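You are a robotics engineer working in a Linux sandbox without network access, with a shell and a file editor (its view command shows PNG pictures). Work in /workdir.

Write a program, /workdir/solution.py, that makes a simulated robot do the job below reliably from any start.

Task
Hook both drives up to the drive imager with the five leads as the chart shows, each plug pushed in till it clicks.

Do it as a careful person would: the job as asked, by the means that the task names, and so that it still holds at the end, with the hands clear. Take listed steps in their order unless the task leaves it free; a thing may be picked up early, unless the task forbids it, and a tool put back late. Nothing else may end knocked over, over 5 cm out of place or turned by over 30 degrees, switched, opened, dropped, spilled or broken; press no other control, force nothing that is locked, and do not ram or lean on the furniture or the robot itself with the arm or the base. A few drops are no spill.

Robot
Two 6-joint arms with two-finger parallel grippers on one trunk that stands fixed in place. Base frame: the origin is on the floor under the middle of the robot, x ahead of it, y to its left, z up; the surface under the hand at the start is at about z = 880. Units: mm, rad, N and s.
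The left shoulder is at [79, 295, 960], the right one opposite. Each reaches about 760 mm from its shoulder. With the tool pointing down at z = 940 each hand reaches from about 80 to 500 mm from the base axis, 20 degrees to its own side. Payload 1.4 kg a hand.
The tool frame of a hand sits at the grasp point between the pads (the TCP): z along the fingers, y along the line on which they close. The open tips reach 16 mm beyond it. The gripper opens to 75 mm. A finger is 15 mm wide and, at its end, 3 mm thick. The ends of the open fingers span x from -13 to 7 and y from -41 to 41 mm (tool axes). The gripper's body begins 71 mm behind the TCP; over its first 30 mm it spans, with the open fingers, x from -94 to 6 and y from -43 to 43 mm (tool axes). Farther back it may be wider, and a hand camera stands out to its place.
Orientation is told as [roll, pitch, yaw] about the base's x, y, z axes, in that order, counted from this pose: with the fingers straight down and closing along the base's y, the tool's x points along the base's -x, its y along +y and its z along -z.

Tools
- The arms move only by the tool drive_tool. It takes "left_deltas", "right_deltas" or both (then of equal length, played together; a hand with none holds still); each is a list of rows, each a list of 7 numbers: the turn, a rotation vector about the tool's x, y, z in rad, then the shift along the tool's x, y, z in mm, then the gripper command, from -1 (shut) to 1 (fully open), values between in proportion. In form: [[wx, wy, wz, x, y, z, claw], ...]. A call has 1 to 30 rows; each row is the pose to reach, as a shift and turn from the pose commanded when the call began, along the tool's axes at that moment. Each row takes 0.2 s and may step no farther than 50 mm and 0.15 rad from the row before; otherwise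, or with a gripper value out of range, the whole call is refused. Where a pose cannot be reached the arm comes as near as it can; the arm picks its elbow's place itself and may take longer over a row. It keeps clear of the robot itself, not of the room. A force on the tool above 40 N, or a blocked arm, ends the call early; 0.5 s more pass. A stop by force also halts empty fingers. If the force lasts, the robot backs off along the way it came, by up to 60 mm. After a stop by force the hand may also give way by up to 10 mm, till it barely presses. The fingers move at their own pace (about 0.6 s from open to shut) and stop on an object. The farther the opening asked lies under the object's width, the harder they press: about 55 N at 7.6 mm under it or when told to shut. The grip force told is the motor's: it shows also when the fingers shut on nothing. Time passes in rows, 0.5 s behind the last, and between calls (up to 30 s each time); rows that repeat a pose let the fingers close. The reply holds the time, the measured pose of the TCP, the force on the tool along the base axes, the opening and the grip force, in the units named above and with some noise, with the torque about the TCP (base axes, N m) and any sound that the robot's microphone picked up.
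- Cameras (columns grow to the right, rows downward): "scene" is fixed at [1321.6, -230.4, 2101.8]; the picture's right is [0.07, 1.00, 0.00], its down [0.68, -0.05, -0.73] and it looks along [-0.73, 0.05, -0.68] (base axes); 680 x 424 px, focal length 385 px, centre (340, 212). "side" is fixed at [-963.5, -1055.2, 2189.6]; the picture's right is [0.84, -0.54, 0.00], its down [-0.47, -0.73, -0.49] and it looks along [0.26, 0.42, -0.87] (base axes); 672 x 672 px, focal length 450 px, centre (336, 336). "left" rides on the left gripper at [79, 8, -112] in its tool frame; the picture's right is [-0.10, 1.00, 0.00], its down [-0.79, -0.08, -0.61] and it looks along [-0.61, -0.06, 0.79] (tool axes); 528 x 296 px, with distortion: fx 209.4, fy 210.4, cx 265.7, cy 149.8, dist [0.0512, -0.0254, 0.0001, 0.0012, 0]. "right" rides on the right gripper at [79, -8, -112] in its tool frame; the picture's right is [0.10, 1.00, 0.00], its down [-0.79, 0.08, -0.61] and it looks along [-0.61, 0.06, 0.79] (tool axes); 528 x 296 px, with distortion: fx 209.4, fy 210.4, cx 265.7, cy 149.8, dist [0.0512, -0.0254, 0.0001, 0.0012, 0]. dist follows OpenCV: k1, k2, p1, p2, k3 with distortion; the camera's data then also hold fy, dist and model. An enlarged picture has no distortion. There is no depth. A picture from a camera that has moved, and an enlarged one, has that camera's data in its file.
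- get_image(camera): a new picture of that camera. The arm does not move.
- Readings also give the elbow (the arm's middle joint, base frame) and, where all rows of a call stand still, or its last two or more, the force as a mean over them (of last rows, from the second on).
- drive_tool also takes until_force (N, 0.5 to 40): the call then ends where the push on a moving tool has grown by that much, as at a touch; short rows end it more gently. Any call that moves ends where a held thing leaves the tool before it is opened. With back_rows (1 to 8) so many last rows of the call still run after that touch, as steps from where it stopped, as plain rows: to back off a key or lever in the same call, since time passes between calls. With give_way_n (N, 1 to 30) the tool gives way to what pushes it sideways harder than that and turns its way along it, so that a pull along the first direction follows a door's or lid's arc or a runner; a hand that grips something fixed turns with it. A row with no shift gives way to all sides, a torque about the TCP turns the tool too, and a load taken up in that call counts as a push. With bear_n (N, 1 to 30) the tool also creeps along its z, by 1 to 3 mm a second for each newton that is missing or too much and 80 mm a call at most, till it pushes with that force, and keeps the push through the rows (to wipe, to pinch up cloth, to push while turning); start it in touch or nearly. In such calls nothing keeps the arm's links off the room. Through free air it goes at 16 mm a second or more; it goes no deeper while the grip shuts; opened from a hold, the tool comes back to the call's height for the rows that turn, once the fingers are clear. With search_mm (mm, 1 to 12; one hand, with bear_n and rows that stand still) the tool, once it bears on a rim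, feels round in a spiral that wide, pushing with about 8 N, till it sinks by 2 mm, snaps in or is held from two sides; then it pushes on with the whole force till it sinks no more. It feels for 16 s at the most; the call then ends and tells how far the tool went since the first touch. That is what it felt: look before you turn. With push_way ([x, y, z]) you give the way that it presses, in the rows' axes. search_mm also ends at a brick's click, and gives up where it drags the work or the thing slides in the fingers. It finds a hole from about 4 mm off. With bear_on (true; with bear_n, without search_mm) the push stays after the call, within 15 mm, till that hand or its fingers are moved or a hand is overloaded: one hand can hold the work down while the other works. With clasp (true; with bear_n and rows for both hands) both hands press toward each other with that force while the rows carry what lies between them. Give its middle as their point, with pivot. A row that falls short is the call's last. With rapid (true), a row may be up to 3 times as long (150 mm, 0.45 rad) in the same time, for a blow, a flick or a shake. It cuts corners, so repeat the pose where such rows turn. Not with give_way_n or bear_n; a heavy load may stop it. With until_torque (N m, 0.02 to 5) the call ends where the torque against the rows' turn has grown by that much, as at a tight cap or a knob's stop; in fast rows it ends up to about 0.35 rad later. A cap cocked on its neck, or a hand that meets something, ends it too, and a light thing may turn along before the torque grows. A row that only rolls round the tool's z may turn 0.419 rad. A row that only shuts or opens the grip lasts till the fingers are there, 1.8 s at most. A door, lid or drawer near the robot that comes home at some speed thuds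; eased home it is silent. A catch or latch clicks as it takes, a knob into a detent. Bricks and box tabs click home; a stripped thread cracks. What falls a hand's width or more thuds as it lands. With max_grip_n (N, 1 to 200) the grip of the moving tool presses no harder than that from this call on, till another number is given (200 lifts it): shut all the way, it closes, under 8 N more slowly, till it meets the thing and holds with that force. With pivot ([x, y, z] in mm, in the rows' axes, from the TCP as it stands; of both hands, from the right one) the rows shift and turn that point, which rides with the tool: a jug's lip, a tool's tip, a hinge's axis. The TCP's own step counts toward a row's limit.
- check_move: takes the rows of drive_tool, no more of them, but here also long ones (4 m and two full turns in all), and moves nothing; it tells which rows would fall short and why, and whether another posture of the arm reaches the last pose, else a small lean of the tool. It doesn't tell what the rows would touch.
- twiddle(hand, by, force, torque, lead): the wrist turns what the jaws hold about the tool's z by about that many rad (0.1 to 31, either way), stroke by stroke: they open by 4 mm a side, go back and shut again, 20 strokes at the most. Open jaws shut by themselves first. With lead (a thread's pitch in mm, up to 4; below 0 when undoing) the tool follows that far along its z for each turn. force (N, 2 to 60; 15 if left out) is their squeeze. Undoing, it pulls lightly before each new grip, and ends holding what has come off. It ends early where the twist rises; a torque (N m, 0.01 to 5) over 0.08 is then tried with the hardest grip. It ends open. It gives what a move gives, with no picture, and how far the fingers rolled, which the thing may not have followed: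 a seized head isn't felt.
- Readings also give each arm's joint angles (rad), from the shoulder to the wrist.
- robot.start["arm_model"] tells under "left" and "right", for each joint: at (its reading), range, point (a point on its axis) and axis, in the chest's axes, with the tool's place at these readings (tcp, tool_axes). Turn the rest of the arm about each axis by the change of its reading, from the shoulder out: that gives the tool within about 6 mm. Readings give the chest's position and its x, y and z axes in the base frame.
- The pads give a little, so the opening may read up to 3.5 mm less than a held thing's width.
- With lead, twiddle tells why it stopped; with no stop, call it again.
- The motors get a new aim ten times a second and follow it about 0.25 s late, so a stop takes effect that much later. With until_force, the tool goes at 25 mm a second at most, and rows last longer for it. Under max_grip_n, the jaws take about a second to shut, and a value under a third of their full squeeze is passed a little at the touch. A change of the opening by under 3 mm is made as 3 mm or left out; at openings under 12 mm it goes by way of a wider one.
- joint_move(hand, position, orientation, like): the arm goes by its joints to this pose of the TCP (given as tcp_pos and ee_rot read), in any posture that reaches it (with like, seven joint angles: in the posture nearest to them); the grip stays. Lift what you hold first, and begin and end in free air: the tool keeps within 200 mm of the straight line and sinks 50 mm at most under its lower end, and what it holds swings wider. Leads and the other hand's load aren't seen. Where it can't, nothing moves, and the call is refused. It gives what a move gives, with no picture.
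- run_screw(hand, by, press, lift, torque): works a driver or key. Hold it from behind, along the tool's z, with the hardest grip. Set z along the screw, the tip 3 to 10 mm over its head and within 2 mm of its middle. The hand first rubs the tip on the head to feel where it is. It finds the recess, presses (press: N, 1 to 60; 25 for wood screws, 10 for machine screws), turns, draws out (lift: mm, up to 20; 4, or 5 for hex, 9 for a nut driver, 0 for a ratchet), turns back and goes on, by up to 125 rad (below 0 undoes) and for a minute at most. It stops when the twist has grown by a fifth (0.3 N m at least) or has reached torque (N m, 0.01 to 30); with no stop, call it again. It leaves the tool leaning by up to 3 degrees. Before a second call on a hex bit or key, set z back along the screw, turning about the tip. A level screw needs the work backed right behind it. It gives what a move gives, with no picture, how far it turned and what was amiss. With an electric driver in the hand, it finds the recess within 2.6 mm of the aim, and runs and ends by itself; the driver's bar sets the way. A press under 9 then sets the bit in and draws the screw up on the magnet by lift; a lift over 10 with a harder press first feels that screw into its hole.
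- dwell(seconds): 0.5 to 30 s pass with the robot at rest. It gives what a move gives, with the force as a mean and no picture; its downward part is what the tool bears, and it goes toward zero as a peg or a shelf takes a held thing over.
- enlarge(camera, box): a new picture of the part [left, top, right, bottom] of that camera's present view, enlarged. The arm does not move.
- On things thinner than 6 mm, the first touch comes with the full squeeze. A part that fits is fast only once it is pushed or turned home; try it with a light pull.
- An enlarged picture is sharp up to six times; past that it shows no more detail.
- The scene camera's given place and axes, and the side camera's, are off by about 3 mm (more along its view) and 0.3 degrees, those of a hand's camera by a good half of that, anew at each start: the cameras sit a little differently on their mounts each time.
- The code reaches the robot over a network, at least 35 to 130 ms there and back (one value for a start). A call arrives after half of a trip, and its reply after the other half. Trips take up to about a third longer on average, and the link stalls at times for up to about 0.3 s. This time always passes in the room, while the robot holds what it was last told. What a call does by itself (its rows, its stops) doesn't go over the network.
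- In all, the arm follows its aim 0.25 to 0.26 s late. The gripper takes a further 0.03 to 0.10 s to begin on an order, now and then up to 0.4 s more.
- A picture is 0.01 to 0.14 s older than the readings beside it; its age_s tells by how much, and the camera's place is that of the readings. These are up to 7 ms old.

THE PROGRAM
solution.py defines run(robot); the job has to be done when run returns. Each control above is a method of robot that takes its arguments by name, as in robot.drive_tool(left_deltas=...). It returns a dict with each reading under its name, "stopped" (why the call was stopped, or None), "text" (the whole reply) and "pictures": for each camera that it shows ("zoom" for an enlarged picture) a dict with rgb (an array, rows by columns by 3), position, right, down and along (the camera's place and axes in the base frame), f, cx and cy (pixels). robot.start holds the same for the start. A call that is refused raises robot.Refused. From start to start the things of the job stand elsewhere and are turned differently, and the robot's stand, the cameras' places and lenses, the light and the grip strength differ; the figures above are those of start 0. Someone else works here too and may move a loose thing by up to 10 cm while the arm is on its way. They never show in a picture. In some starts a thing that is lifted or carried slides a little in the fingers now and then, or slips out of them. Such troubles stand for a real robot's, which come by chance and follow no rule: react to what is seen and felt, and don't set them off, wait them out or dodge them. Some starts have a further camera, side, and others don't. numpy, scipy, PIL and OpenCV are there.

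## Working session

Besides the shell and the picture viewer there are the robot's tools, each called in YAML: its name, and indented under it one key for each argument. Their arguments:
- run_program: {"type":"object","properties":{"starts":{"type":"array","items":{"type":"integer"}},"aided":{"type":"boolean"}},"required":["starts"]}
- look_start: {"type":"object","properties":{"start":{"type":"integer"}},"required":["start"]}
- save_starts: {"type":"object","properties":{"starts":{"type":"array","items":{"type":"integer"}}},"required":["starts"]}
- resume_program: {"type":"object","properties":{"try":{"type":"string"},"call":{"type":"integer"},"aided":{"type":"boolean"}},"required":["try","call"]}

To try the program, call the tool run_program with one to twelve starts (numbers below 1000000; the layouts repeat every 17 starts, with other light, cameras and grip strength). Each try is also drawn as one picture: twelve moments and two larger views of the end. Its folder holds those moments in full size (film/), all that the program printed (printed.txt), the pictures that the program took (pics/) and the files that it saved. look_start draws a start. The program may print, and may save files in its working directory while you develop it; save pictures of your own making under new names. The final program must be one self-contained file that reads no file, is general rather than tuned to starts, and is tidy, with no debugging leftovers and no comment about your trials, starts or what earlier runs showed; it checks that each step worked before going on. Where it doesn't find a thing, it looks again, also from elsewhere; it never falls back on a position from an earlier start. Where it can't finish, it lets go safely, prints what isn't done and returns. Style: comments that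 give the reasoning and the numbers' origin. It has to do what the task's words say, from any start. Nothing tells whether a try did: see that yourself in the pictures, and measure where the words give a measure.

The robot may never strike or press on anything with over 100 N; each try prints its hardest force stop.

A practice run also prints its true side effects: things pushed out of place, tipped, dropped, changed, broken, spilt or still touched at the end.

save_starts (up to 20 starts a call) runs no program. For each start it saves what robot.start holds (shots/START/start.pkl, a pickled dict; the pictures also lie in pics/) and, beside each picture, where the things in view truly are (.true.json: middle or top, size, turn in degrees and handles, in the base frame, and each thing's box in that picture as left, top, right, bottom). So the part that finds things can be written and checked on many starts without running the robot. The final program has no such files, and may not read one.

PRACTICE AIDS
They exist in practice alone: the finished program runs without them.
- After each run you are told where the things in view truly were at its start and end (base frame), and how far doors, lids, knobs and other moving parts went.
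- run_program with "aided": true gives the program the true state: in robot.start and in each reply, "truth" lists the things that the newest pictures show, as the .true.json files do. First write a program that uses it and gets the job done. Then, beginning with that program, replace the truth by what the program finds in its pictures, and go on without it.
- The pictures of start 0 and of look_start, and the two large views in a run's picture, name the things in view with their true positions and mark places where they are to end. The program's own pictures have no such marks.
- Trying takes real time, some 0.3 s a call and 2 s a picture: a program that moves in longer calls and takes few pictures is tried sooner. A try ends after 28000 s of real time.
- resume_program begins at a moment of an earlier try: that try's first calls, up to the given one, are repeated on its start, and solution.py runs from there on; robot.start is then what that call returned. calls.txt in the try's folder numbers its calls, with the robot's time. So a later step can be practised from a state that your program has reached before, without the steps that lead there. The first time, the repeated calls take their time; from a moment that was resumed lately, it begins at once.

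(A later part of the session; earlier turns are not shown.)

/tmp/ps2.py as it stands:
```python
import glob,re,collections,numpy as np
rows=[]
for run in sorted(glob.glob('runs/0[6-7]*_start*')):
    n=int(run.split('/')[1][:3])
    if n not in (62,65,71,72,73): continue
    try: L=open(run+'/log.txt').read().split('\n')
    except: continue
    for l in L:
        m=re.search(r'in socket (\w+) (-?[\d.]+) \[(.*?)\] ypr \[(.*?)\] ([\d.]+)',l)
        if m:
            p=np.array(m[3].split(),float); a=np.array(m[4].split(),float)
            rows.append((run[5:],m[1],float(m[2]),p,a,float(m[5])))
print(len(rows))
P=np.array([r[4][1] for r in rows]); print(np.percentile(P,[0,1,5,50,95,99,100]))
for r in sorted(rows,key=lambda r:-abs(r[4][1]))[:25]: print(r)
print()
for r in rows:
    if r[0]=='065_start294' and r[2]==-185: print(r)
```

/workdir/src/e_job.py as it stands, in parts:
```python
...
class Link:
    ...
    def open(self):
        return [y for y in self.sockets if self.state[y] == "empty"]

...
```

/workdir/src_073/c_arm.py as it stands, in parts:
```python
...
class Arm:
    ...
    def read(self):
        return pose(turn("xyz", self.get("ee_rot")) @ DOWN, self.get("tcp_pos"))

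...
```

```bash
cd /workdir && cat runs/074_start324/log.txt | cut -c1-170 | tail -20; cat > /tmp/ps3.py <<'E'
exec(open('/tmp/ps2.py').read().split("print(len(rows))")[0])
O=np.array([-r[3][0] for r in rows]); print(np.percentile(O,[0,1,5,50,90,95,99,100]))
for r in sorted(rows,key=lambda r:r[3][0])[:40]: print(r[0],r[1],r[2],r[3],r[4],r[5])
E
python3 /tmp/ps3.py
```

```text
  cal fit 0.79 [ 0.59 -2.73  1.31 15.98 -4.   -8.35]
  cal fit 0.98 [ 0.04 -0.16 -0.03 -0.89  0.86  2.11]
  cal fit 0.96 [ 0.24 -0.01 -0.02  0.04  1.39  0.02]
   in socket yellow 90 [-0.7 -0.1  0. ] ypr [0.5 3.3 0.1] 0.76
  cal fit 0.97 [ 0.02 -0.05 -0.   -0.9  -0.27  0.44]
  cal fit 0.96 [ 0.09  0.03 -0.   -0.3   0.56 -0.14]
   in socket yellow 90 [-0.4 -0.1  0. ] ypr [ 0.3  3.3 -0.1] 0.75
before 1.4
    short 0.5 [-1.45 -0.22] F [-0.8  0.4  1. ]
23    shut left [-23.3  88.8  49.9] [ -0.1 -28.7  -0.5] cmd-read [-0.6  2.  -2.4] dq [-1  5  3 -4  7  1] F [0.2 0.3 1.1] M [-0.01  0.   -0.01] w 23.1 60.1  
    in hand [-2.9 -0.  15. ] ypr [-179.2  -32.6  179.5] 0.91
  cal fit 0.71 [ 0.17  0.28  0.63  0.4   0.34 -1.24]
  cal fit 0.87 [-0.04 -0.01  0.01  0.07 -0.17 -0.04]
    tip [ 6.6 -0.1 -0.5] ypr [-1.   3.9  0.2] miss [0.19 2.25] aim [0.  0.7] tcp [454.1 152.9 790.4]
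   push 18 None 7.2 [ 0.8 -1.  -3.6]
   push 26 None 9.4 [-1.3 -0.1 -5.7]
  cal fit 0.99 [-0.11 -0.15  0.05 -0.63 -0.61 -0.15]
  cal fit 0.09 [-0.    0.06  0.   -0.49  0.01 -0.03]
   in socket yellow 90 [-0.4  0.5  0.1] ypr [ 0.  -0.8  0. ] 0.68
after 0.4227191507339647
[-3.9   -0.581 -0.2    0.2    1.     1.4    6.581  6.9  ]
072_start321 yellow -45.0 [-6.9  0.  -0. ] [ 0.2  0.3 -0. ] 0.15
062_start260 yellow -45.0 [-6.7  0.1 -0. ] [0.2 0.1 0.2] 0.14
072_start315 yellow 249.0 [-6.7 -0.1 -0. ] [0.  0.4 0. ] 0.17
072_start362 yellow -185.0 [-6.7  0.1 -0. ] [0.1 0.1 0.1] 0.14
065_start277 green 3.0 [-6.6  0.  -0. ] [0.1 0.2 0. ] 0.08
071_start311 green 3.0 [-6.6 -0.  -0. ] [-0.3  0.2  0. ] 0.1
072_start321 yellow -45.0 [-6.6 -0.1 -0. ] [-0.1  0.3 -0.1] 0.15
072_start362 yellow -45.0 [-6.6  0.1 -0. ] [0.2 0.1 0.1] 0.14
062_start260 yellow -45.0 [-6.5  0.1 -0. ] [0.2 0.2 0.1] 0.15
071_start311 green 3.0 [-6.5 -0.1 -0. ] [-0.5  0.2  0. ] 0.09
072_start362 yellow -185.0 [-6.5  0.1 -0. ] [0.1 0.2 0.1] 0.14
072_start362 yellow -45.0 [-6.2 -0.1 -0. ] [-0.3  0.2 -0.1] 0.15
071_start333 yellow 90.0 [-5.5  0.1 -0. ] [-0.9  0.5  0.1] 0.16
072_start396 green 3.0 [-5.4  0.  -0. ] [-0.1  0.1  0. ] 0.06
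073_start350 green 3.0 [-5.2  0.1 -0. ] [0.7 0.2 0.1] 0.12
065_start277 green 3.0 [-3.5 -0.1  0. ] [-0.3 -0.   0. ] 0.02
073_start350 green 3.0 [-3.5  1.3 -0.1] [-1.1 -0.1  0.1] 0.68
073_start350 green 177.0 [-3.5  1.2 -0. ] [ 0.  -0.6 -0.5] 0.84
073_start350 green 3.0 [-3.4  0.   0. ] [ 0.1 -0.   0. ] 0.01
065_start294 green 3.0 [-3.   1.5 -0.1] [-0.8 -0.8 -0.8] 0.85
073_start413 green 3.0 [-3.  0.  0.] [-0.  -0.5  0. ] 0.11
062_start263 green 3.0 [-2.8  1.4 -0.1] [-0.2 -0.6 -0.3] 0.84
065_start299 green 3.0 [-2.2  0.6 -0.1] [-0.3 -1.  -0.7] 0.83
073_start355 yellow 90.0 [-1.9  0.5  0.1] [-1.7 -0.2 -0.3] 0.82
073_start355 yellow 90.0 [-1.8  0.6  0.1] [-1.7 -0.3 -0.1] 0.82
065_start277 red 43.0 [-1.7  1.1 -0. ] [-1.2  0.6 -0.3] 0.84
062_start268 yellow 90.0 [-1.6  0.9  0. ] [-2.6 -1.1  0.4] 0.82
062_start268 yellow 90.0 [-1.5  0.9  0. ] [-2.6 -0.6 -0.1] 0.81
065_start294 yellow -185.0 [-1.5 -0.   0. ] [-1.3  0.8  0.4] 0.82
065_start299 yellow 90.0 [-1.5  0.7 -0.1] [-0.2 -0.9 -0.3] 0.79
071_start330 blue -92.0 [-1.5 -1.1 -0. ] [ 1.1 -1.   0.3] 0.84
073_start337 yellow 90.0 [-1.5  0.5  0. ] [-0.9  0.5 -0.2] 0.81
073_start337 yellow 90.0 [-1.5  0.5  0. ] [-1.  -0.4  0. ] 0.82
062_start264 red 210.0 [-1.4 -0.7  0. ] [1.6 0.5 0.7] 0.85
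062_start264 red 210.0 [-1.4 -0.7  0. ] [ 1.7 -0.9  0.6] 0.84
065_start278 green 177.0 [-1.4 -0.6  0. ] [ 1.4 -1.6  0.6] 0.86
065_start279 yellow -45.0 [-1.4 -1.2  0.1] [ 3.6 -0.6  0.8] 0.8
071_start330 blue -92.0 [-1.4 -1.  -0. ] [ 1.2 -1.5  0.4] 0.84
072_start319 red 43.0 [-1.4  1.5 -0. ] [-1.1 -0.5 -0.7] 0.85
062_start260 yellow -185.0 [-1.3 -1.4  0.1] [ 3.6 -0.3  0.3] 0.81
```

```bash
cd /workdir && cp -r src src_075 && python3 final.py && python3 -c "import solution" && wc -l solution.py && grep -n -E "#dbg|log\(|open\(|pickle|import " solution.py | head -20; md5sum solution.py
```

```text
undefined set()
unused []
unused attrs []
1980 lines; 0 over 120
1980 solution.py
12:import itertools
14:import cv2
15:import numpy as np
16:from scipy import ndimage
17:from scipy.spatial.transform import Rotation
357:    return np.log((rgb[..., ::2] + 6.0) / (rgb[..., 1:2] + 6.0))
381:    maps["black"] = np.clip(np.log(level / (rgb.max(2) + 1)) - 0.3, 0, 1).astype(np.float32)
1547:    def open(self):
d4584595b0ce0ad3bad8fcbfc12f3bef  solution.py
```

run_program:
  starts: [442,443,444,445,446,447,448,449,450,451,452,453]

```text
start 442: the program ran to its end; ended at 822 s after 591 calls; force stops 1, the hardest at 40 N; side effects: none; picture: runs/075_start442/film.png
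truly, at the start (base frame, mm): red data lead middle [343.0, -98.0, 743.0]; red data plug middle [401.0, -21.0, 745.0], turned -54.0 degrees; red data plug middle [434.0, -66.0, 745.0], turned -54.0 degrees; yellow power lead middle [353.0, 335.0, 743.0]; yellow power plug middle [445.0, 365.0, 745.0], turned -89.0 degrees; yellow power plug middle [446.0, 309.0, 745.0], turned -89.0 degrees; green serial lead middle [287.0, 84.0, 743.0]; green serial plug middle [383.0, 95.0, 745.0], turned -100.0 degrees; green serial plug middle [373.0, 40.0, 745.0], turned -100.0 degrees; yellow power lead middle [618.0, -260.0, 743.0]; yellow power plug middle [686.0, -191.0, 745.0], turned -61.0 degrees; yellow power plug middle [713.0, -240.0, 745.0], turned -61.0 degrees; blue data lead middle [309.0, 179.0, 743.0]; blue data plug middle [401.0, 209.0, 745.0], turned -89.0 degrees; blue data plug middle [402.0, 153.0, 745.0], turned -89.0 degrees
truly, at the end (base frame, mm): red data lead middle [384.0, 191.0, 759.0]; red data plug middle [466.0, 275.0, 776.0], turned -89.0 degrees; red data plug middle [466.0, 108.0, 776.0], turned -91.0 degrees; yellow power lead middle [382.0, 234.0, 758.0]; yellow power plug middle [466.0, 314.0, 776.0], turned -90.0 degrees; yellow power plug middle [466.0, 155.0, 776.0], turned -90.0 degrees; green serial lead middle [384.0, 154.0, 757.0]; green serial plug middle [466.0, 242.0, 776.0], turned -90.0 degrees; green serial plug middle [466.0, 68.0, 776.0], turned -90.0 degrees; yellow power lead middle [379.0, -51.0, 758.0]; yellow power plug middle [466.0, 20.0, 776.0], turned -90.0 degrees; yellow power plug middle [466.0, -120.0, 776.0], turned -90.0 degrees; blue data lead middle [378.0, -95.0, 760.0]; blue data plug middle [466.0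, -27.0, 776.0], turned -90.0 degrees; blue data plug middle [466.0, -164.0, 776.0], turned -90.0 degrees; laser printer plug middle [630.0, -483.0, 1000.0], turned 0.0 degrees
All ten plugs are home.

start 443: the program ran to its end; ended at 769 s after 517 calls; force stops 0; side effects: none; picture: runs/075_start443/film.png
truly, at the start (base frame, mm): red data lead middle [283.0, -25.0, 743.0]; red data plug middle [379.0, -31.0, 745.0], turned -110.0 degrees; red data plug middle [359.0, -84.0, 745.0], turned -110.0 degrees; yellow power lead middle [358.0, 404.0, 743.0]; yellow power plug middle [449.0, 370.0, 745.0], turned -127.0 degrees; yellow power plug middle [415.0, 325.0, 745.0], turned -127.0 degrees; green serial lead middle [287.0, 68.0, 743.0]; green serial plug middle [379.0, 98.0, 745.0], turned -88.0 degrees; green serial plug middle [380.0, 42.0, 745.0], turned -88.0 degrees; yellow power lead middle [463.0, -304.0, 743.0]; yellow power plug middle [556.0, -278.0, 745.0], turned -91.0 degrees; yellow power plug middle [555.0, -334.0, 745.0], turned -91.0 degrees; blue data lead middle [286.0, 173.0, 743.0]; blue data plug middle [379.0, 197.0, 745.0], turned -92.0 degrees; blue data plug middle [377.0, 141.0, 745.0], turned -92.0 degrees
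truly, at the end (base frame, mm): red data lead middle [382.0, 193.0, 761.0]; red data plug middle [466.0, 108.0, 776.0], turned 89.0 degrees; red data plug middle [466.0, 275.0, 776.0], turned 91.0 degrees; yellow power lead middle [381.0, 234.0, 760.0]; yellow power plug middle [466.0, 314.0, 776.0], turned -90.0 degrees; yellow power plug middle [466.0, 155.0, 776.0], turned -91.0 degrees; green serial lead middle [384.0, 154.0, 758.0]; green serial plug middle [466.0, 242.0, 776.0], turned -90.0 degrees; green serial plug middle [466.0, 68.0, 776.0], turned -90.0 degrees; yellow power lead middle [378.0, -51.0, 760.0]; yellow power plug middle [466.0, 20.0, 776.0], turned -90.0 degrees; yellow power plug middle [466.0, -120.0, 776.0], turned -90.0 degrees; blue data lead middle [378.0, -94.0, 762.0]; blue data plug middle [466.0, -27.0, 776.0], turned -90.0 degrees; blue data plug middle [466.0, -164.0, 776.0], turned -91.0 degrees
All ten plugs are home.

start 444: the program ran to its end; ended at 649 s after 483 calls; force stops 0; side effects: none; picture: runs/075_start444/film.png
truly, at the start (base frame, mm): red data lead middle [400.0, -205.0, 743.0]; red data plug middle [495.0, -220.0, 745.0], turned -116.0 degrees; red data plug middle [471.0, -271.0, 745.0], turned -116.0 degrees; yellow power lead middle [520.0, 244.0, 743.0]; yellow power plug middle [601.0, 297.0, 745.0], turned -74.0 degrees; yellow power plug middle [616.0, 243.0, 745.0], turned -74.0 degrees; green serial lead middle [378.0, -95.0, 743.0]; green serial plug middle [460.0, -44.0, 745.0], turned -75.0 degrees; green serial plug middle [474.0, -99.0, 745.0], turned -75.0 degrees; yellow power lead middle [559.0, -458.0, 743.0]; yellow power plug middle [654.0, -437.0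, 745.0], turned -94.0 degrees; yellow power plug middle [650.0, -493.0, 745.0], turned -94.0 degrees; blue data lead middle [358.0, 52.0, 743.0]; blue data plug middle [445.0, 94.0, 745.0], turned -81.0 degrees; blue data plug middle [454.0, 39.0, 745.0], turned -81.0 degrees; plug-in power module middle [370.0, 473.0, 763.0], turned -90.0 degrees
truly, at the end (base frame, mm): red data lead middle [432.0, 41.0, 761.0]; red data plug middle [516.0, 125.0, 776.0], turned -89.0 degrees; red data plug middle [516.0, -42.0, 776.0], turned -91.0 degrees; yellow power lead middle [430.0, 84.0, 761.0]; yellow power plug middle [516.0, 164.0, 775.0], turned -90.0 degrees; yellow power plug middle [516.0, 5.0, 775.0], turned -91.0 degrees; green serial lead middle [433.0, 4.0, 759.0]; green serial plug middle [516.0, 92.0, 775.0], turned -90.0 degrees; green serial plug middle [516.0, -82.0, 776.0], turned -90.0 degrees; yellow power lead middle [429.0, -201.0, 759.0]; yellow power plug middle [516.0, -130.0, 776.0], turned -90.0 degrees; yellow power plug middle [516.0, -270.0, 776.0], turned -90.0 degrees; blue data lead middle [428.0, -245.0, 759.0]; blue data plug middle [516.0, -177.0, 776.0], turned -90.0 degrees; blue data plug middle [516.0, -314.0, 775.0], turned -90.0 degrees; plug-in power module middle [370.0, 473.0, 763.0], turned -90.0 degrees
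All ten plugs are home.

start 445: the program ran to its end; ended at 786 s after 590 calls; force stops 0; side effects: none; picture: runs/075_start445/film.png
truly, at the start (base frame, mm): red data lead middle [364.0, -42.0, 743.0]; red data plug middle [460.0, -49.0, 745.0], turned -111.0 degrees; red data plug middle [439.0, -102.0, 745.0], turned -111.0 degrees; yellow power lead middle [639.0, 427.0, 743.0]; yellow power plug middle [735.0, 420.0, 745.0], turned -110.0 degrees; yellow power plug middle [716.0, 368.0, 745.0], turned -110.0 degrees; green serial lead middle [358.0, 73.0, 744.0]; green serial plug middle [455.0, 75.0, 746.0], turned -106.0 degrees; green serial plug middle [438.0, 21.0, 745.0], turned -105.0 degrees; yellow power lead middle [676.0, -359.0, 742.0]; yellow power plug middle [736.0, -283.0, 745.0], turned -55.0 degrees; yellow power plug middle [768.0, -329.0, 745.0], turned -55.0 degrees; blue data lead middle [388.0, 104.0, 743.0]; blue data plug middle [447.0, 178.0, 745.0], turned -60.0 degrees; blue data plug middle [484.0, 132.0, 745.0], turned -57.0 degrees
truly, at the end (base frame, mm): red data lead middle [433.0, 191.0, 758.0]; red data plug middle [516.0, 275.0, 776.0], turned -90.0 degrees; red data plug middle [516.0, 108.0, 776.0], turned -91.0 degrees; yellow power lead middle [432.0, 235.0, 758.0]; yellow power plug middle [516.0, 314.0, 775.0], turned -90.0 degrees; yellow power plug middle [516.0, 155.0, 775.0], turned -90.0 degrees; green serial lead middle [434.0, 154.0, 757.0]; green serial plug middle [515.0, 242.0, 776.0], turned -90.0 degrees; green serial plug middle [516.0, 68.0, 776.0], turned -90.0 degrees; yellow power lead middle [428.0, -50.0, 763.0]; yellow power plug middle [516.0, 20.0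, 776.0], turned -90.0 degrees; yellow power plug middle [516.0, -120.0, 775.0], turned -90.0 degrees; blue data lead middle [427.0, -95.0, 763.0]; blue data plug middle [516.0, -27.0, 776.0], turned -90.0 degrees; blue data plug middle [516.0, -164.0, 776.0], turned -90.0 degrees
All ten plugs are home.

start 446: the program ran to its end; ended at 649 s after 441 calls; force stops 0; side effects: none; picture: runs/075_start446/film.png
truly, at the start (base frame, mm): red data lead middle [333.0, -168.0, 743.0]; red data plug middle [406.0, -105.0, 745.0], turned -66.0 degrees; red data plug middle [428.0, -156.0, 745.0], turned -66.0 degrees; yellow power lead middle [431.0, 407.0, 743.0]; yellow power plug middle [527.0, 398.0, 745.0], turned -112.0 degrees; yellow power plug middle [506.0, 346.0, 745.0], turned -112.0 degrees; green serial lead middle [297.0, -6.0, 743.0]; green serial plug middle [368.0, 59.0, 745.0], turned -64.0 degrees; green serial plug middle [393.0, 9.0, 745.0], turned -64.0 degrees; yellow power lead middle [353.0, -267.0, 743.0]; yellow power plug middle [434.0, -215.0, 745.0], turned -74.0 degrees; yellow power plug middle [449.0, -268.0, 745.0], turned -74.0 degrees; blue data lead middle [281.0, 162.0, 743.0]; blue data plug middle [378.0, 169.0, 745.0], turned -103.0 degrees; blue data plug middle [366.0, 115.0, 745.0], turned -103.0 degrees
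truly, at the end (base frame, mm): red data lead middle [382.0, 141.0, 759.0]; red data plug middle [466.0, 225.0, 776.0], turned -89.0 degrees; red data plug middle [466.0, 58.0, 776.0], turned -91.0 degrees; yellow power lead middle [381.0, 184.0, 759.0]; yellow power plug middle [466.0, 264.0, 775.0], turned -90.0 degrees; yellow power plug middle [466.0, 105.0, 776.0], turned -90.0 degrees; green serial lead middle [384.0, 105.0, 758.0]; green serial plug middle [466.0, 192.0, 776.0], turned -90.0 degrees; green serial plug middle [466.0, 18.0, 776.0], turned -90.0 degrees; yellow power lead middle [379.0, -100.0, 758.0]; yellow power plug middle [466.0, -30.0, 775.0], turned -90.0 degrees; yellow power plug middle [466.0, -170.0, 776.0], turned -90.0 degrees; blue data lead middle [378.0, -145.0, 759.0]; blue data plug middle [466.0, -77.0, 776.0], turned -89.0 degrees; blue data plug middle [466.0, -214.0, 776.0], turned -90.0 degrees; plug-in power module middle [320.0, 573.0, 763.0], turned -90.0 degrees
All ten plugs are home.

start 447: the program ran to its end; ended at 734 s after 542 calls; force stops 0; side effects: none; picture: runs/075_start447/film.png
truly, at the start (base frame, mm): red data lead middle [304.0, -79.0, 743.0]; red data plug middle [400.0, -95.0, 745.0], turned -115.0 degrees; red data plug middle [375.0, -141.0, 745.0], turned -115.0 degrees; yellow power lead middle [401.0, 318.0, 743.0]; yellow power plug middle [475.0, 380.0, 745.0], turned -67.0 degrees; yellow power plug middle [497.0, 329.0, 745.0], turned -67.0 degrees; green serial lead middle [312.0, -8.0, 768.0]; green serial plug middle [392.0, 18.0, 746.0], turned -42.0 degrees; green serial plug middle [404.0, -30.0, 749.0], turned -15.0 degrees; yellow power lead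 middle [630.0, -330.0, 743.0]; yellow power plug middle [674.0, -238.0, 745.0], turned -70.0 degrees; yellow power plug middle [693.0, -291.0, 745.0], turned -70.0 degrees; blue data lead middle [336.0, 96.0, 743.0]; blue data plug middle [432.0, 105.0, 745.0], turned -101.0 degrees; blue data plug middle [421.0, 50.0, 745.0], turned -101.0 degrees; plug-in power module middle [320.0, 523.0, 763.0], turned -90.0 degrees
truly, at the end (base frame, mm): red data lead middle [383.0, 91.0, 758.0]; red data plug middle [466.0, 175.0, 776.0], turned -89.0 degrees; red data plug middle [466.0, 8.0, 776.0], turned -90.0 degrees; yellow power lead middle [382.0, 134.0, 759.0]; yellow power plug middle [466.0, 214.0, 776.0], turned -90.0 degrees; yellow power plug middle [466.0, 55.0, 776.0], turned -90.0 degrees; green serial lead middle [384.0, 55.0, 758.0]; green serial plug middle [466.0, 142.0, 776.0], turned -90.0 degrees; green serial plug middle [466.0, -32.0, 776.0], turned -90.0 degrees; yellow power lead middle [388.0, -174.0, 759.0]; yellow power plug middle [465.0, -81.0, 775.0], turned -89.0 degrees; yellow power plug middle [466.0, -220.0, 776.0], turned -90.0 degrees; blue data lead middle [379.0, -194.0, 759.0]; blue data plug middle [466.0, -127.0, 776.0], turned -90.0 degrees; blue data plug middle [466.0, -264.0, 776.0], turned -90.0 degrees; plug-in power module middle [320.0, 523.0, 763.0], turned -90.0 degrees
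All ten plugs are home.

start 448: the program ran to its end; ended at 698 s after 463 calls; force stops 0; side effects: none; picture: runs/075_start448/film.png
truly, at the start (base frame, mm): red data lead middle [331.0, -267.0, 743.0]; red data plug middle [403.0, -203.0, 745.0], turned -65.0 degrees; red data plug middle [427.0, -254.0, 745.0], turned -65.0 degrees; yellow power lead middle [420.0, 253.0, 743.0]; yellow power plug middle [483.0, 327.0, 745.0], turned -57.0 degrees; yellow power plug middle [513.0, 280.0, 745.0], turned -57.0 degrees; green serial lead middle [332.0, -66.0, 743.0]; green serial plug middle [428.0, -74.0, 745.0], turned -112.0 degrees; green serial plug middle [407.0, -126.0, 745.0], turned -112.0 degrees; yellow power lead middle [424.0, -422.0, 743.0]; yellow power plug middle [521.0, -416.0, 745.0], turned -103.0 degrees; yellow power plug middle [508.0, -470.0, 745.0], turned -103.0 degrees; blue data lead middle [337.0, 50.0, 743.0]; blue data plug middle [433.0, 40.0, 745.0], turned -113.0 degrees; blue data plug middle [412.0, -12.0, 745.0], turned -113.0 degrees; plug-in power module middle [320.0, 473.0, 763.0], turned -90.0 degrees
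truly, at the end (base frame, mm): red data lead middle [383.0, 41.0, 758.0]; red data plug middle [466.0, 125.0, 776.0], turned -90.0 degrees; red data plug middle [466.0, -42.0, 776.0], turned -91.0 degrees; yellow power lead middle [381.0, 84.0, 759.0]; yellow power plug middle [466.0, 164.0, 776.0], turned -90.0 degrees; yellow power plug middle [466.0, 5.0, 776.0], turned -90.0 degrees; green serial lead middle [384.0, 5.0, 758.0]; green serial plug middle [466.0, 92.0, 776.0], turned -89.0 degrees; green serial plug middle [466.0, -82.0, 776.0], turned -91.0 degrees; yellow power lead middle [379.0, -200.0, 758.0]; yellow power plug middle [466.0, -130.0, 775.0], turned -90.0 degrees; yellow power plug middle [466.0, -270.0, 776.0], turned -90.0 degrees; blue data lead middle [378.0, -245.0, 760.0]; blue data plug middle [466.0, -177.0, 776.0], turned -90.0 degrees; blue data plug middle [466.0, -314.0, 776.0], turned -91.0 degrees; plug-in power module middle [320.0, 473.0, 763.0], turned -90.0 degrees
All ten plugs are home.

start 449: the program ran to its end; ended at 657 s after 475 calls; force stops 0; side effects: none; picture: runs/075_start449/film.png
truly, at the start (base frame, mm): red data lead middle [341.0, -49.0, 743.0]; red data plug middle [436.0, -64.0, 745.0], turned -116.0 degrees; red data plug middle [411.0, -115.0, 745.0], turned -116.0 degrees; yellow power lead middle [478.0, 474.0, 743.0]; yellow power plug middle [570.0, 445.0, 745.0], turned -124.0 degrees; yellow power plug middle [539.0, 399.0, 745.0], turned -124.0 degrees; green serial lead middle [316.0, 59.0, 743.0]; green serial plug middle [411.0, 41.0, 745.0], turned -118.0 degrees; green serial plug middle [385.0, -9.0, 745.0], turned -118.0 degrees; yellow power lead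 middle [598.0, -301.0, 743.0]; yellow power plug middle [694.0, -275.0, 745.0], turned -99.0 degrees; yellow power plug middle [685.0, -330.0, 745.0], turned -99.0 degrees; blue data lead middle [341.0, 158.0, 743.0]; blue data plug middle [437.0, 146.0, 745.0], turned -114.0 degrees; blue data plug middle [414.0, 94.0, 745.0], turned -114.0 degrees; plug-in power module middle [320.0, 573.0, 763.0], turned -90.0 degrees
truly, at the end (base frame, mm): red data lead middle [382.0, 141.0, 761.0]; red data plug middle [466.0, 225.0, 776.0], turned -90.0 degrees; red data plug middle [466.0, 58.0, 776.0], turned -90.0 degrees; yellow power lead middle [380.0, 184.0, 762.0]; yellow power plug middle [466.0, 264.0, 776.0], turned -90.0 degrees; yellow power plug middle [466.0, 105.0, 776.0], turned -90.0 degrees; green serial lead middle [383.0, 105.0, 760.0]; green serial plug middle [466.0, 192.0, 776.0], turned -90.0 degrees; green serial plug middle [466.0, 18.0, 776.0], turned -91.0 degrees; yellow power lead middle [379.0, -93.0, 762.0]; yellow power plug middle [466.0, -170.0, 776.0], turned 90.0 degrees; yellow power plug middle [466.0, -31.0, 776.0], turned 91.0 degrees; blue data lead middle [378.0, -145.0, 761.0]; blue data plug middle [466.0, -77.0, 776.0], turned -90.0 degrees; blue data plug middle [466.0, -214.0, 775.0], turned -90.0 degrees; plug-in power module middle [320.0, 573.0, 763.0], turned -90.0 degrees
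All ten plugs are home.

start 450: the program ran to its end; ended at 743 s after 589 calls; force stops 0; side effects: none; picture: runs/075_start450/film.png
truly, at the start (base frame, mm): red data lead middle [285.0, -96.0, 743.0]; red data plug middle [380.0, -84.0, 745.0], turned -100.0 degrees; red data plug middle [371.0, -139.0, 745.0], turned -100.0 degrees; yellow power lead middle [393.0, 377.0, 743.0]; yellow power plug middle [465.0, 442.0, 745.0], turned -65.0 degrees; yellow power plug middle [489.0, 391.0, 745.0], turned -65.0 degrees; green serial lead middle [309.0, 32.0, 743.0]; green serial plug middle [403.0, 49.0, 745.0], turned -96.0 degrees; green serial plug middle [397.0, -6.0, 745.0], turned -96.0 degrees; yellow power lead middle [495.0, -385.0, 743.0]; yellow power plug middle [565.0, -318.0, 745.0], turned -63.0 degrees; yellow power plug middle [590.0, -367.0, 745.0], turned -63.0 degrees; blue data lead middle [297.0, 144.0, 743.0]; blue data plug middle [392.0, 158.0, 745.0], turned -99.0 degrees; blue data plug middle [384.0, 103.0, 745.0], turned -99.0 degrees; plug-in power module middle [320.0, 573.0, 763.0], turned -90.0 degrees
truly, at the end (base frame, mm): red data lead middle [383.0, 141.0, 759.0]; red data plug middle [466.0, 225.0, 776.0], turned -90.0 degrees; red data plug middle [466.0, 58.0, 776.0], turned -90.0 degrees; yellow power lead middle [382.0, 184.0, 759.0]; yellow power plug middle [466.0, 264.0, 776.0], turned -90.0 degrees; yellow power plug middle [466.0, 105.0, 776.0], turned -91.0 degrees; green serial lead middle [384.0, 104.0, 758.0]; green serial plug middle [466.0, 192.0, 776.0], turned -89.0 degrees; green serial plug middle [466.0, 18.0, 776.0], turned -90.0 degrees; yellow power lead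 middle [379.0, -99.0, 760.0]; yellow power plug middle [466.0, -30.0, 776.0], turned -89.0 degrees; yellow power plug middle [466.0, -170.0, 776.0], turned -91.0 degrees; blue data lead middle [378.0, -145.0, 761.0]; blue data plug middle [466.0, -77.0, 776.0], turned -90.0 degrees; blue data plug middle [466.0, -214.0, 776.0], turned -90.0 degrees; plug-in power module middle [320.0, 573.0, 763.0], turned -90.0 degrees
All ten plugs are home.

start 451: the program ran to its end; ended at 765 s after 535 calls; force stops 0; side effects: none; picture: runs/075_start451/film.png
truly, at the start (base frame, mm): red data lead middle [260.0, -65.0, 743.0]; red data plug middle [355.0, -46.0, 745.0], turned -96.0 degrees; red data plug middle [350.0, -101.0, 745.0], turned -95.0 degrees; yellow power lead middle [386.0, 374.0, 743.0]; yellow power plug middle [470.0, 421.0, 745.0], turned -78.0 degrees; yellow power plug middle [482.0, 367.0, 745.0], turned -78.0 degrees; green serial lead middle [341.0, 2.0, 743.0]; green serial plug middle [430.0, 31.0, 745.0], turned -84.0 degrees; green serial plug middle [436.0, -24.0, 745.0], turned -84.0 degrees; yellow power lead middle [409.0, -343.0, 743.0]; yellow power plug middle [501.0, -313.0, 745.0], turned -89.0 degrees; yellow power plug middle [502.0, -369.0, 745.0], turned -89.0 degrees; blue data lead middle [322.0, 135.0, 743.0]; blue data plug middle [418.0, 139.0, 745.0], turned -104.0 degrees; blue data plug middle [405.0, 85.0, 745.0], turned -104.0 degrees
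truly, at the end (base frame, mm): red data lead middle [382.0, 143.0, 762.0]; red data plug middle [466.0, 58.0, 776.0], turned 89.0 degrees; red data plug middle [466.0, 225.0, 776.0], turned 91.0 degrees; yellow power lead middle [381.0, 184.0, 759.0]; yellow power plug middle [466.0, 264.0, 776.0], turned -90.0 degrees; yellow power plug middle [466.0, 105.0, 776.0], turned -91.0 degrees; green serial lead middle [384.0, 108.0, 758.0]; green serial plug middle [466.0, 192.0, 776.0], turned -90.0 degrees; yellow power lead middle [379.0, -101.0, 759.0]; yellow power plug middle [466.0, -30.0, 776.0], turned -90.0 degrees; yellow power plug middle [466.0, -170.0, 776.0], turned -90.0 degrees; blue data lead middle [378.0, -146.0, 761.0]; blue data plug middle [466.0, -77.0, 776.0], turned -90.0 degrees; blue data plug middle [466.0, -214.0, 776.0], turned -90.0 degrees; plug-in power module middle [320.0, 573.0, 763.0], turned -90.0 degrees
All ten plugs are home.

start 452: the program ran to its end; ended at 696 s after 480 calls; force stops 0; side effects: none; picture: runs/075_start452/film.png
truly, at the start (base frame, mm): red data lead middle [313.0, -162.0, 743.0]; red data plug middle [401.0, -122.0, 745.0], turned -82.0 degrees; red data plug middle [409.0, -177.0, 745.0], turned -82.0 degrees; yellow power lead middle [457.0, 339.0, 743.0]; yellow power plug middle [552.0, 354.0, 745.0], turned -98.0 degrees; yellow power plug middle [545.0, 299.0, 745.0], turned -98.0 degrees; green serial lead middle [344.0, -50.0, 743.0]; green serial plug middle [433.0, -14.0, 745.0], turned -84.0 degrees; green serial plug middle [438.0, -69.0, 745.0], turned -84.0 degrees; yellow power lead middle [650.0, -325.0, 743.0]; yellow power plug middle [747.0, -295.0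, 745.0], turned -118.0 degrees; yellow power plug middle [721.0, -345.0, 745.0], turned -118.0 degrees; blue data lead middle [381.0, 152.0, 743.0]; blue data plug middle [478.0, 147.0, 745.0], turned -110.0 degrees; blue data plug middle [459.0, 94.0, 745.0], turned -110.0 degrees; plug-in power module middle [370.0, 523.0, 763.0], turned -90.0 degrees
truly, at the end (base frame, mm): red data lead middle [432.0, 91.0, 760.0]; red data plug middle [516.0, 175.0, 776.0], turned -89.0 degrees; red data plug middle [516.0, 8.0, 776.0], turned -91.0 degrees; yellow power lead middle [431.0, 134.0, 760.0]; yellow power plug middle [515.0, 214.0, 776.0], turned -90.0 degrees; yellow power plug middle [516.0, 55.0, 776.0], turned -90.0 degrees; green serial lead middle [434.0, 54.0, 758.0]; green serial plug middle [516.0, 142.0, 775.0], turned -90.0 degrees; green serial plug middle [516.0, -32.0, 776.0], turned -91.0 degrees; yellow power lead middle [440.0, -125.0, 761.0]; yellow power plug middle [516.0, -220.0, 776.0], turned 89.0 degrees; yellow power plug middle [516.0, -80.0, 775.0], turned 90.0 degrees; blue data lead middle [428.0, -195.0, 760.0]; blue data plug middle [516.0, -127.0, 776.0], turned -89.0 degrees; blue data plug middle [516.0, -264.0, 776.0], turned -90.0 degrees; plug-in power module middle [370.0, 523.0, 763.0], turned -90.0 degrees
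All ten plugs are home.

start 453: the program ran to its end; ended at 876 s after 610 calls; force stops 0; side effects: none; picture: runs/075_start453/film.png
truly, at the start (base frame, mm): red data lead middle [347.0, -117.0, 743.0]; red data plug middle [426.0, -62.0, 745.0], turned -73.0 degrees; red data plug middle [443.0, -116.0, 745.0], turned -73.0 degrees; yellow power lead middle [453.0, 338.0, 743.0]; yellow power plug middle [525.0, 402.0, 745.0], turned -65.0 degrees; yellow power plug middle [548.0, 351.0, 745.0], turned -65.0 degrees; green serial lead middle [324.0, 62.0, 743.0]; green serial plug middle [416.0, 34.0, 745.0], turned -124.0 degrees; green serial plug middle [385.0, -12.0, 745.0], turned -123.0 degrees; yellow power lead middle [488.0, -351.0, 743.0]; yellow power plug middle [569.0, -298.0, 745.0], turned -73.0 degrees; yellow power plug middle [585.0, -351.0, 745.0], turned -73.0 degrees; blue data lead middle [293.0, 80.0, 744.0]; blue data plug middle [358.0, 151.0, 745.0], turned -58.0 degrees; blue data plug middle [387.0, 104.0, 746.0], turned -60.0 degrees
truly, at the end (base frame, mm): red data lead middle [383.0, 142.0, 759.0]; red data plug middle [466.0, 225.0, 776.0], turned -89.0 degrees; red data plug middle [466.0, 58.0, 776.0], turned -91.0 degrees; yellow power lead middle [382.0, 184.0, 758.0]; yellow power plug middle [466.0, 264.0, 775.0], turned -90.0 degrees; yellow power plug middle [466.0, 105.0, 776.0], turned -90.0 degrees; green serial lead middle [383.0, 104.0, 758.0]; green serial plug middle [465.0, 192.0, 776.0], turned -89.0 degrees; green serial plug middle [466.0, 18.0, 776.0], turned -90.0 degrees; yellow power lead middle [381.0, -104.0, 756.0]; yellow power plug middle [466.0, -31.0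, 776.0], turned -89.0 degrees; yellow power plug middle [466.0, -170.0, 775.0], turned -90.0 degrees; blue data lead middle [380.0, -146.0, 759.0]; blue data plug middle [466.0, -77.0, 776.0], turned -90.0 degrees; blue data plug middle [466.0, -214.0, 776.0], turned -91.0 degrees; plug-in power module middle [320.0, 573.0, 763.0], turned -90.0 degrees
All ten plugs are home.
```

View /workdir/runs/075_start451/film.png

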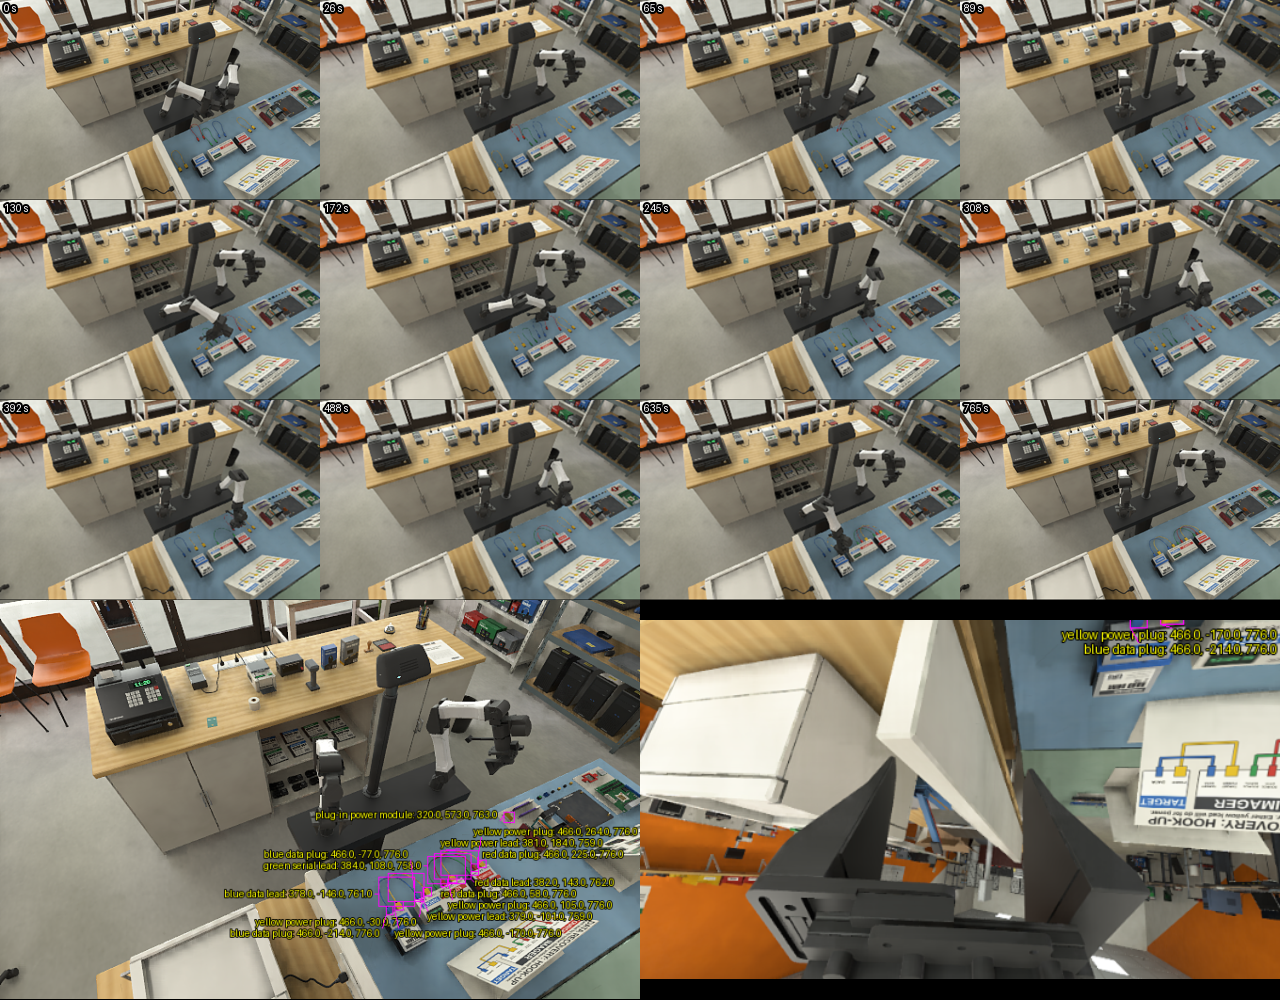

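```bash
cd /workdir && ls runs/075_start442 runs/075_start451; ls runs/075_start451/pics | tail -30 | tr '\n' ' '; echo; grep -v -E "s (drive_tool|enlarge|check_move|get_image)$" runs/075_start442/calls.txt | head; cat runs/075_start442/printed.txt
```

```text
runs/075_start442:
calls.txt
film
film.png
pics
printed.txt
solution.py

runs/075_start451:
calls.txt
film
film.png
pics
printed.txt
solution.py
557_zoom.json 557_zoom.png 559_zoom.json 559_zoom.png 560_zoom.json 560_zoom.png 563_zoom.json 563_zoom.png 564_zoom.json 564_zoom.png 567_zoom.json 567_zoom.png 568_zoom.json 568_zoom.png 570_zoom.json 570_zoom.png 571_zoom.json 571_zoom.png 573_zoom.json 573_zoom.png 574_zoom.json 574_zoom.png 576_zoom.json 576_zoom.png 577_zoom.json 577_zoom.png 579_zoom.json 579_zoom.png 580_zoom.json 580_zoom.png 
371 572.5 s joint_move
403 608.5 s joint_move
431 642.9 s joint_move
480 704.6 s joint_move
All ten plugs are home.
```

```bash
cd /workdir && python3 - <<'E'
import cv2,numpy as np,glob
fs=sorted(glob.glob('runs/075_start451/pics/*_zoom.png'))[-14:]
ims=[]
for f in fs[:8]:
    im=cv2.imread(f); im=cv2.resize(im,(560,int(560*im.shape[0]/im.shape[1]))); cv2.putText(im,f[-12:-9],(5,20),0,0.7,(255,255,255),2); ims.append(im)
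h=max(i.shape[0] for i in ims); ims=[cv2.copyMakeBorder(i,0,h-i.shape[0],0,0,0) for i in ims]
ims=[ims[1],ims[3],ims[5],ims[7]]
cv2.imwrite('v/m.png',np.vstack([np.hstack(ims[:2]),np.hstack(ims[2:])]))
E
tail -32 runs/075_start451/calls.txt | tr '\n' ';'
```

```text
504 741.0 s enlarge;505 741.2 s enlarge;506 742.5 s drive_tool;507 742.7 s enlarge;508 742.9 s enlarge;509 744.4 s drive_tool;510 744.5 s enlarge;511 744.7 s enlarge;512 746.0 s drive_tool;513 746.2 s enlarge;514 746.3 s enlarge;515 749.7 s drive_tool;516 753.0 s drive_tool;517 753.1 s enlarge;518 753.2 s enlarge;519 754.4 s drive_tool;520 755.2 s joint_move;521 755.3 s enlarge;522 755.5 s enlarge;523 756.9 s drive_tool;524 757.0 s enlarge;525 757.1 s enlarge;526 758.7 s drive_tool;527 758.8 s enlarge;528 759.0 s enlarge;529 760.1 s drive_tool;530 760.3 s enlarge;531 760.4 s enlarge;532 761.6 s drive_tool;533 761.7 s enlarge;534 761.9 s enlarge;535 764.9 s drive_tool;
```

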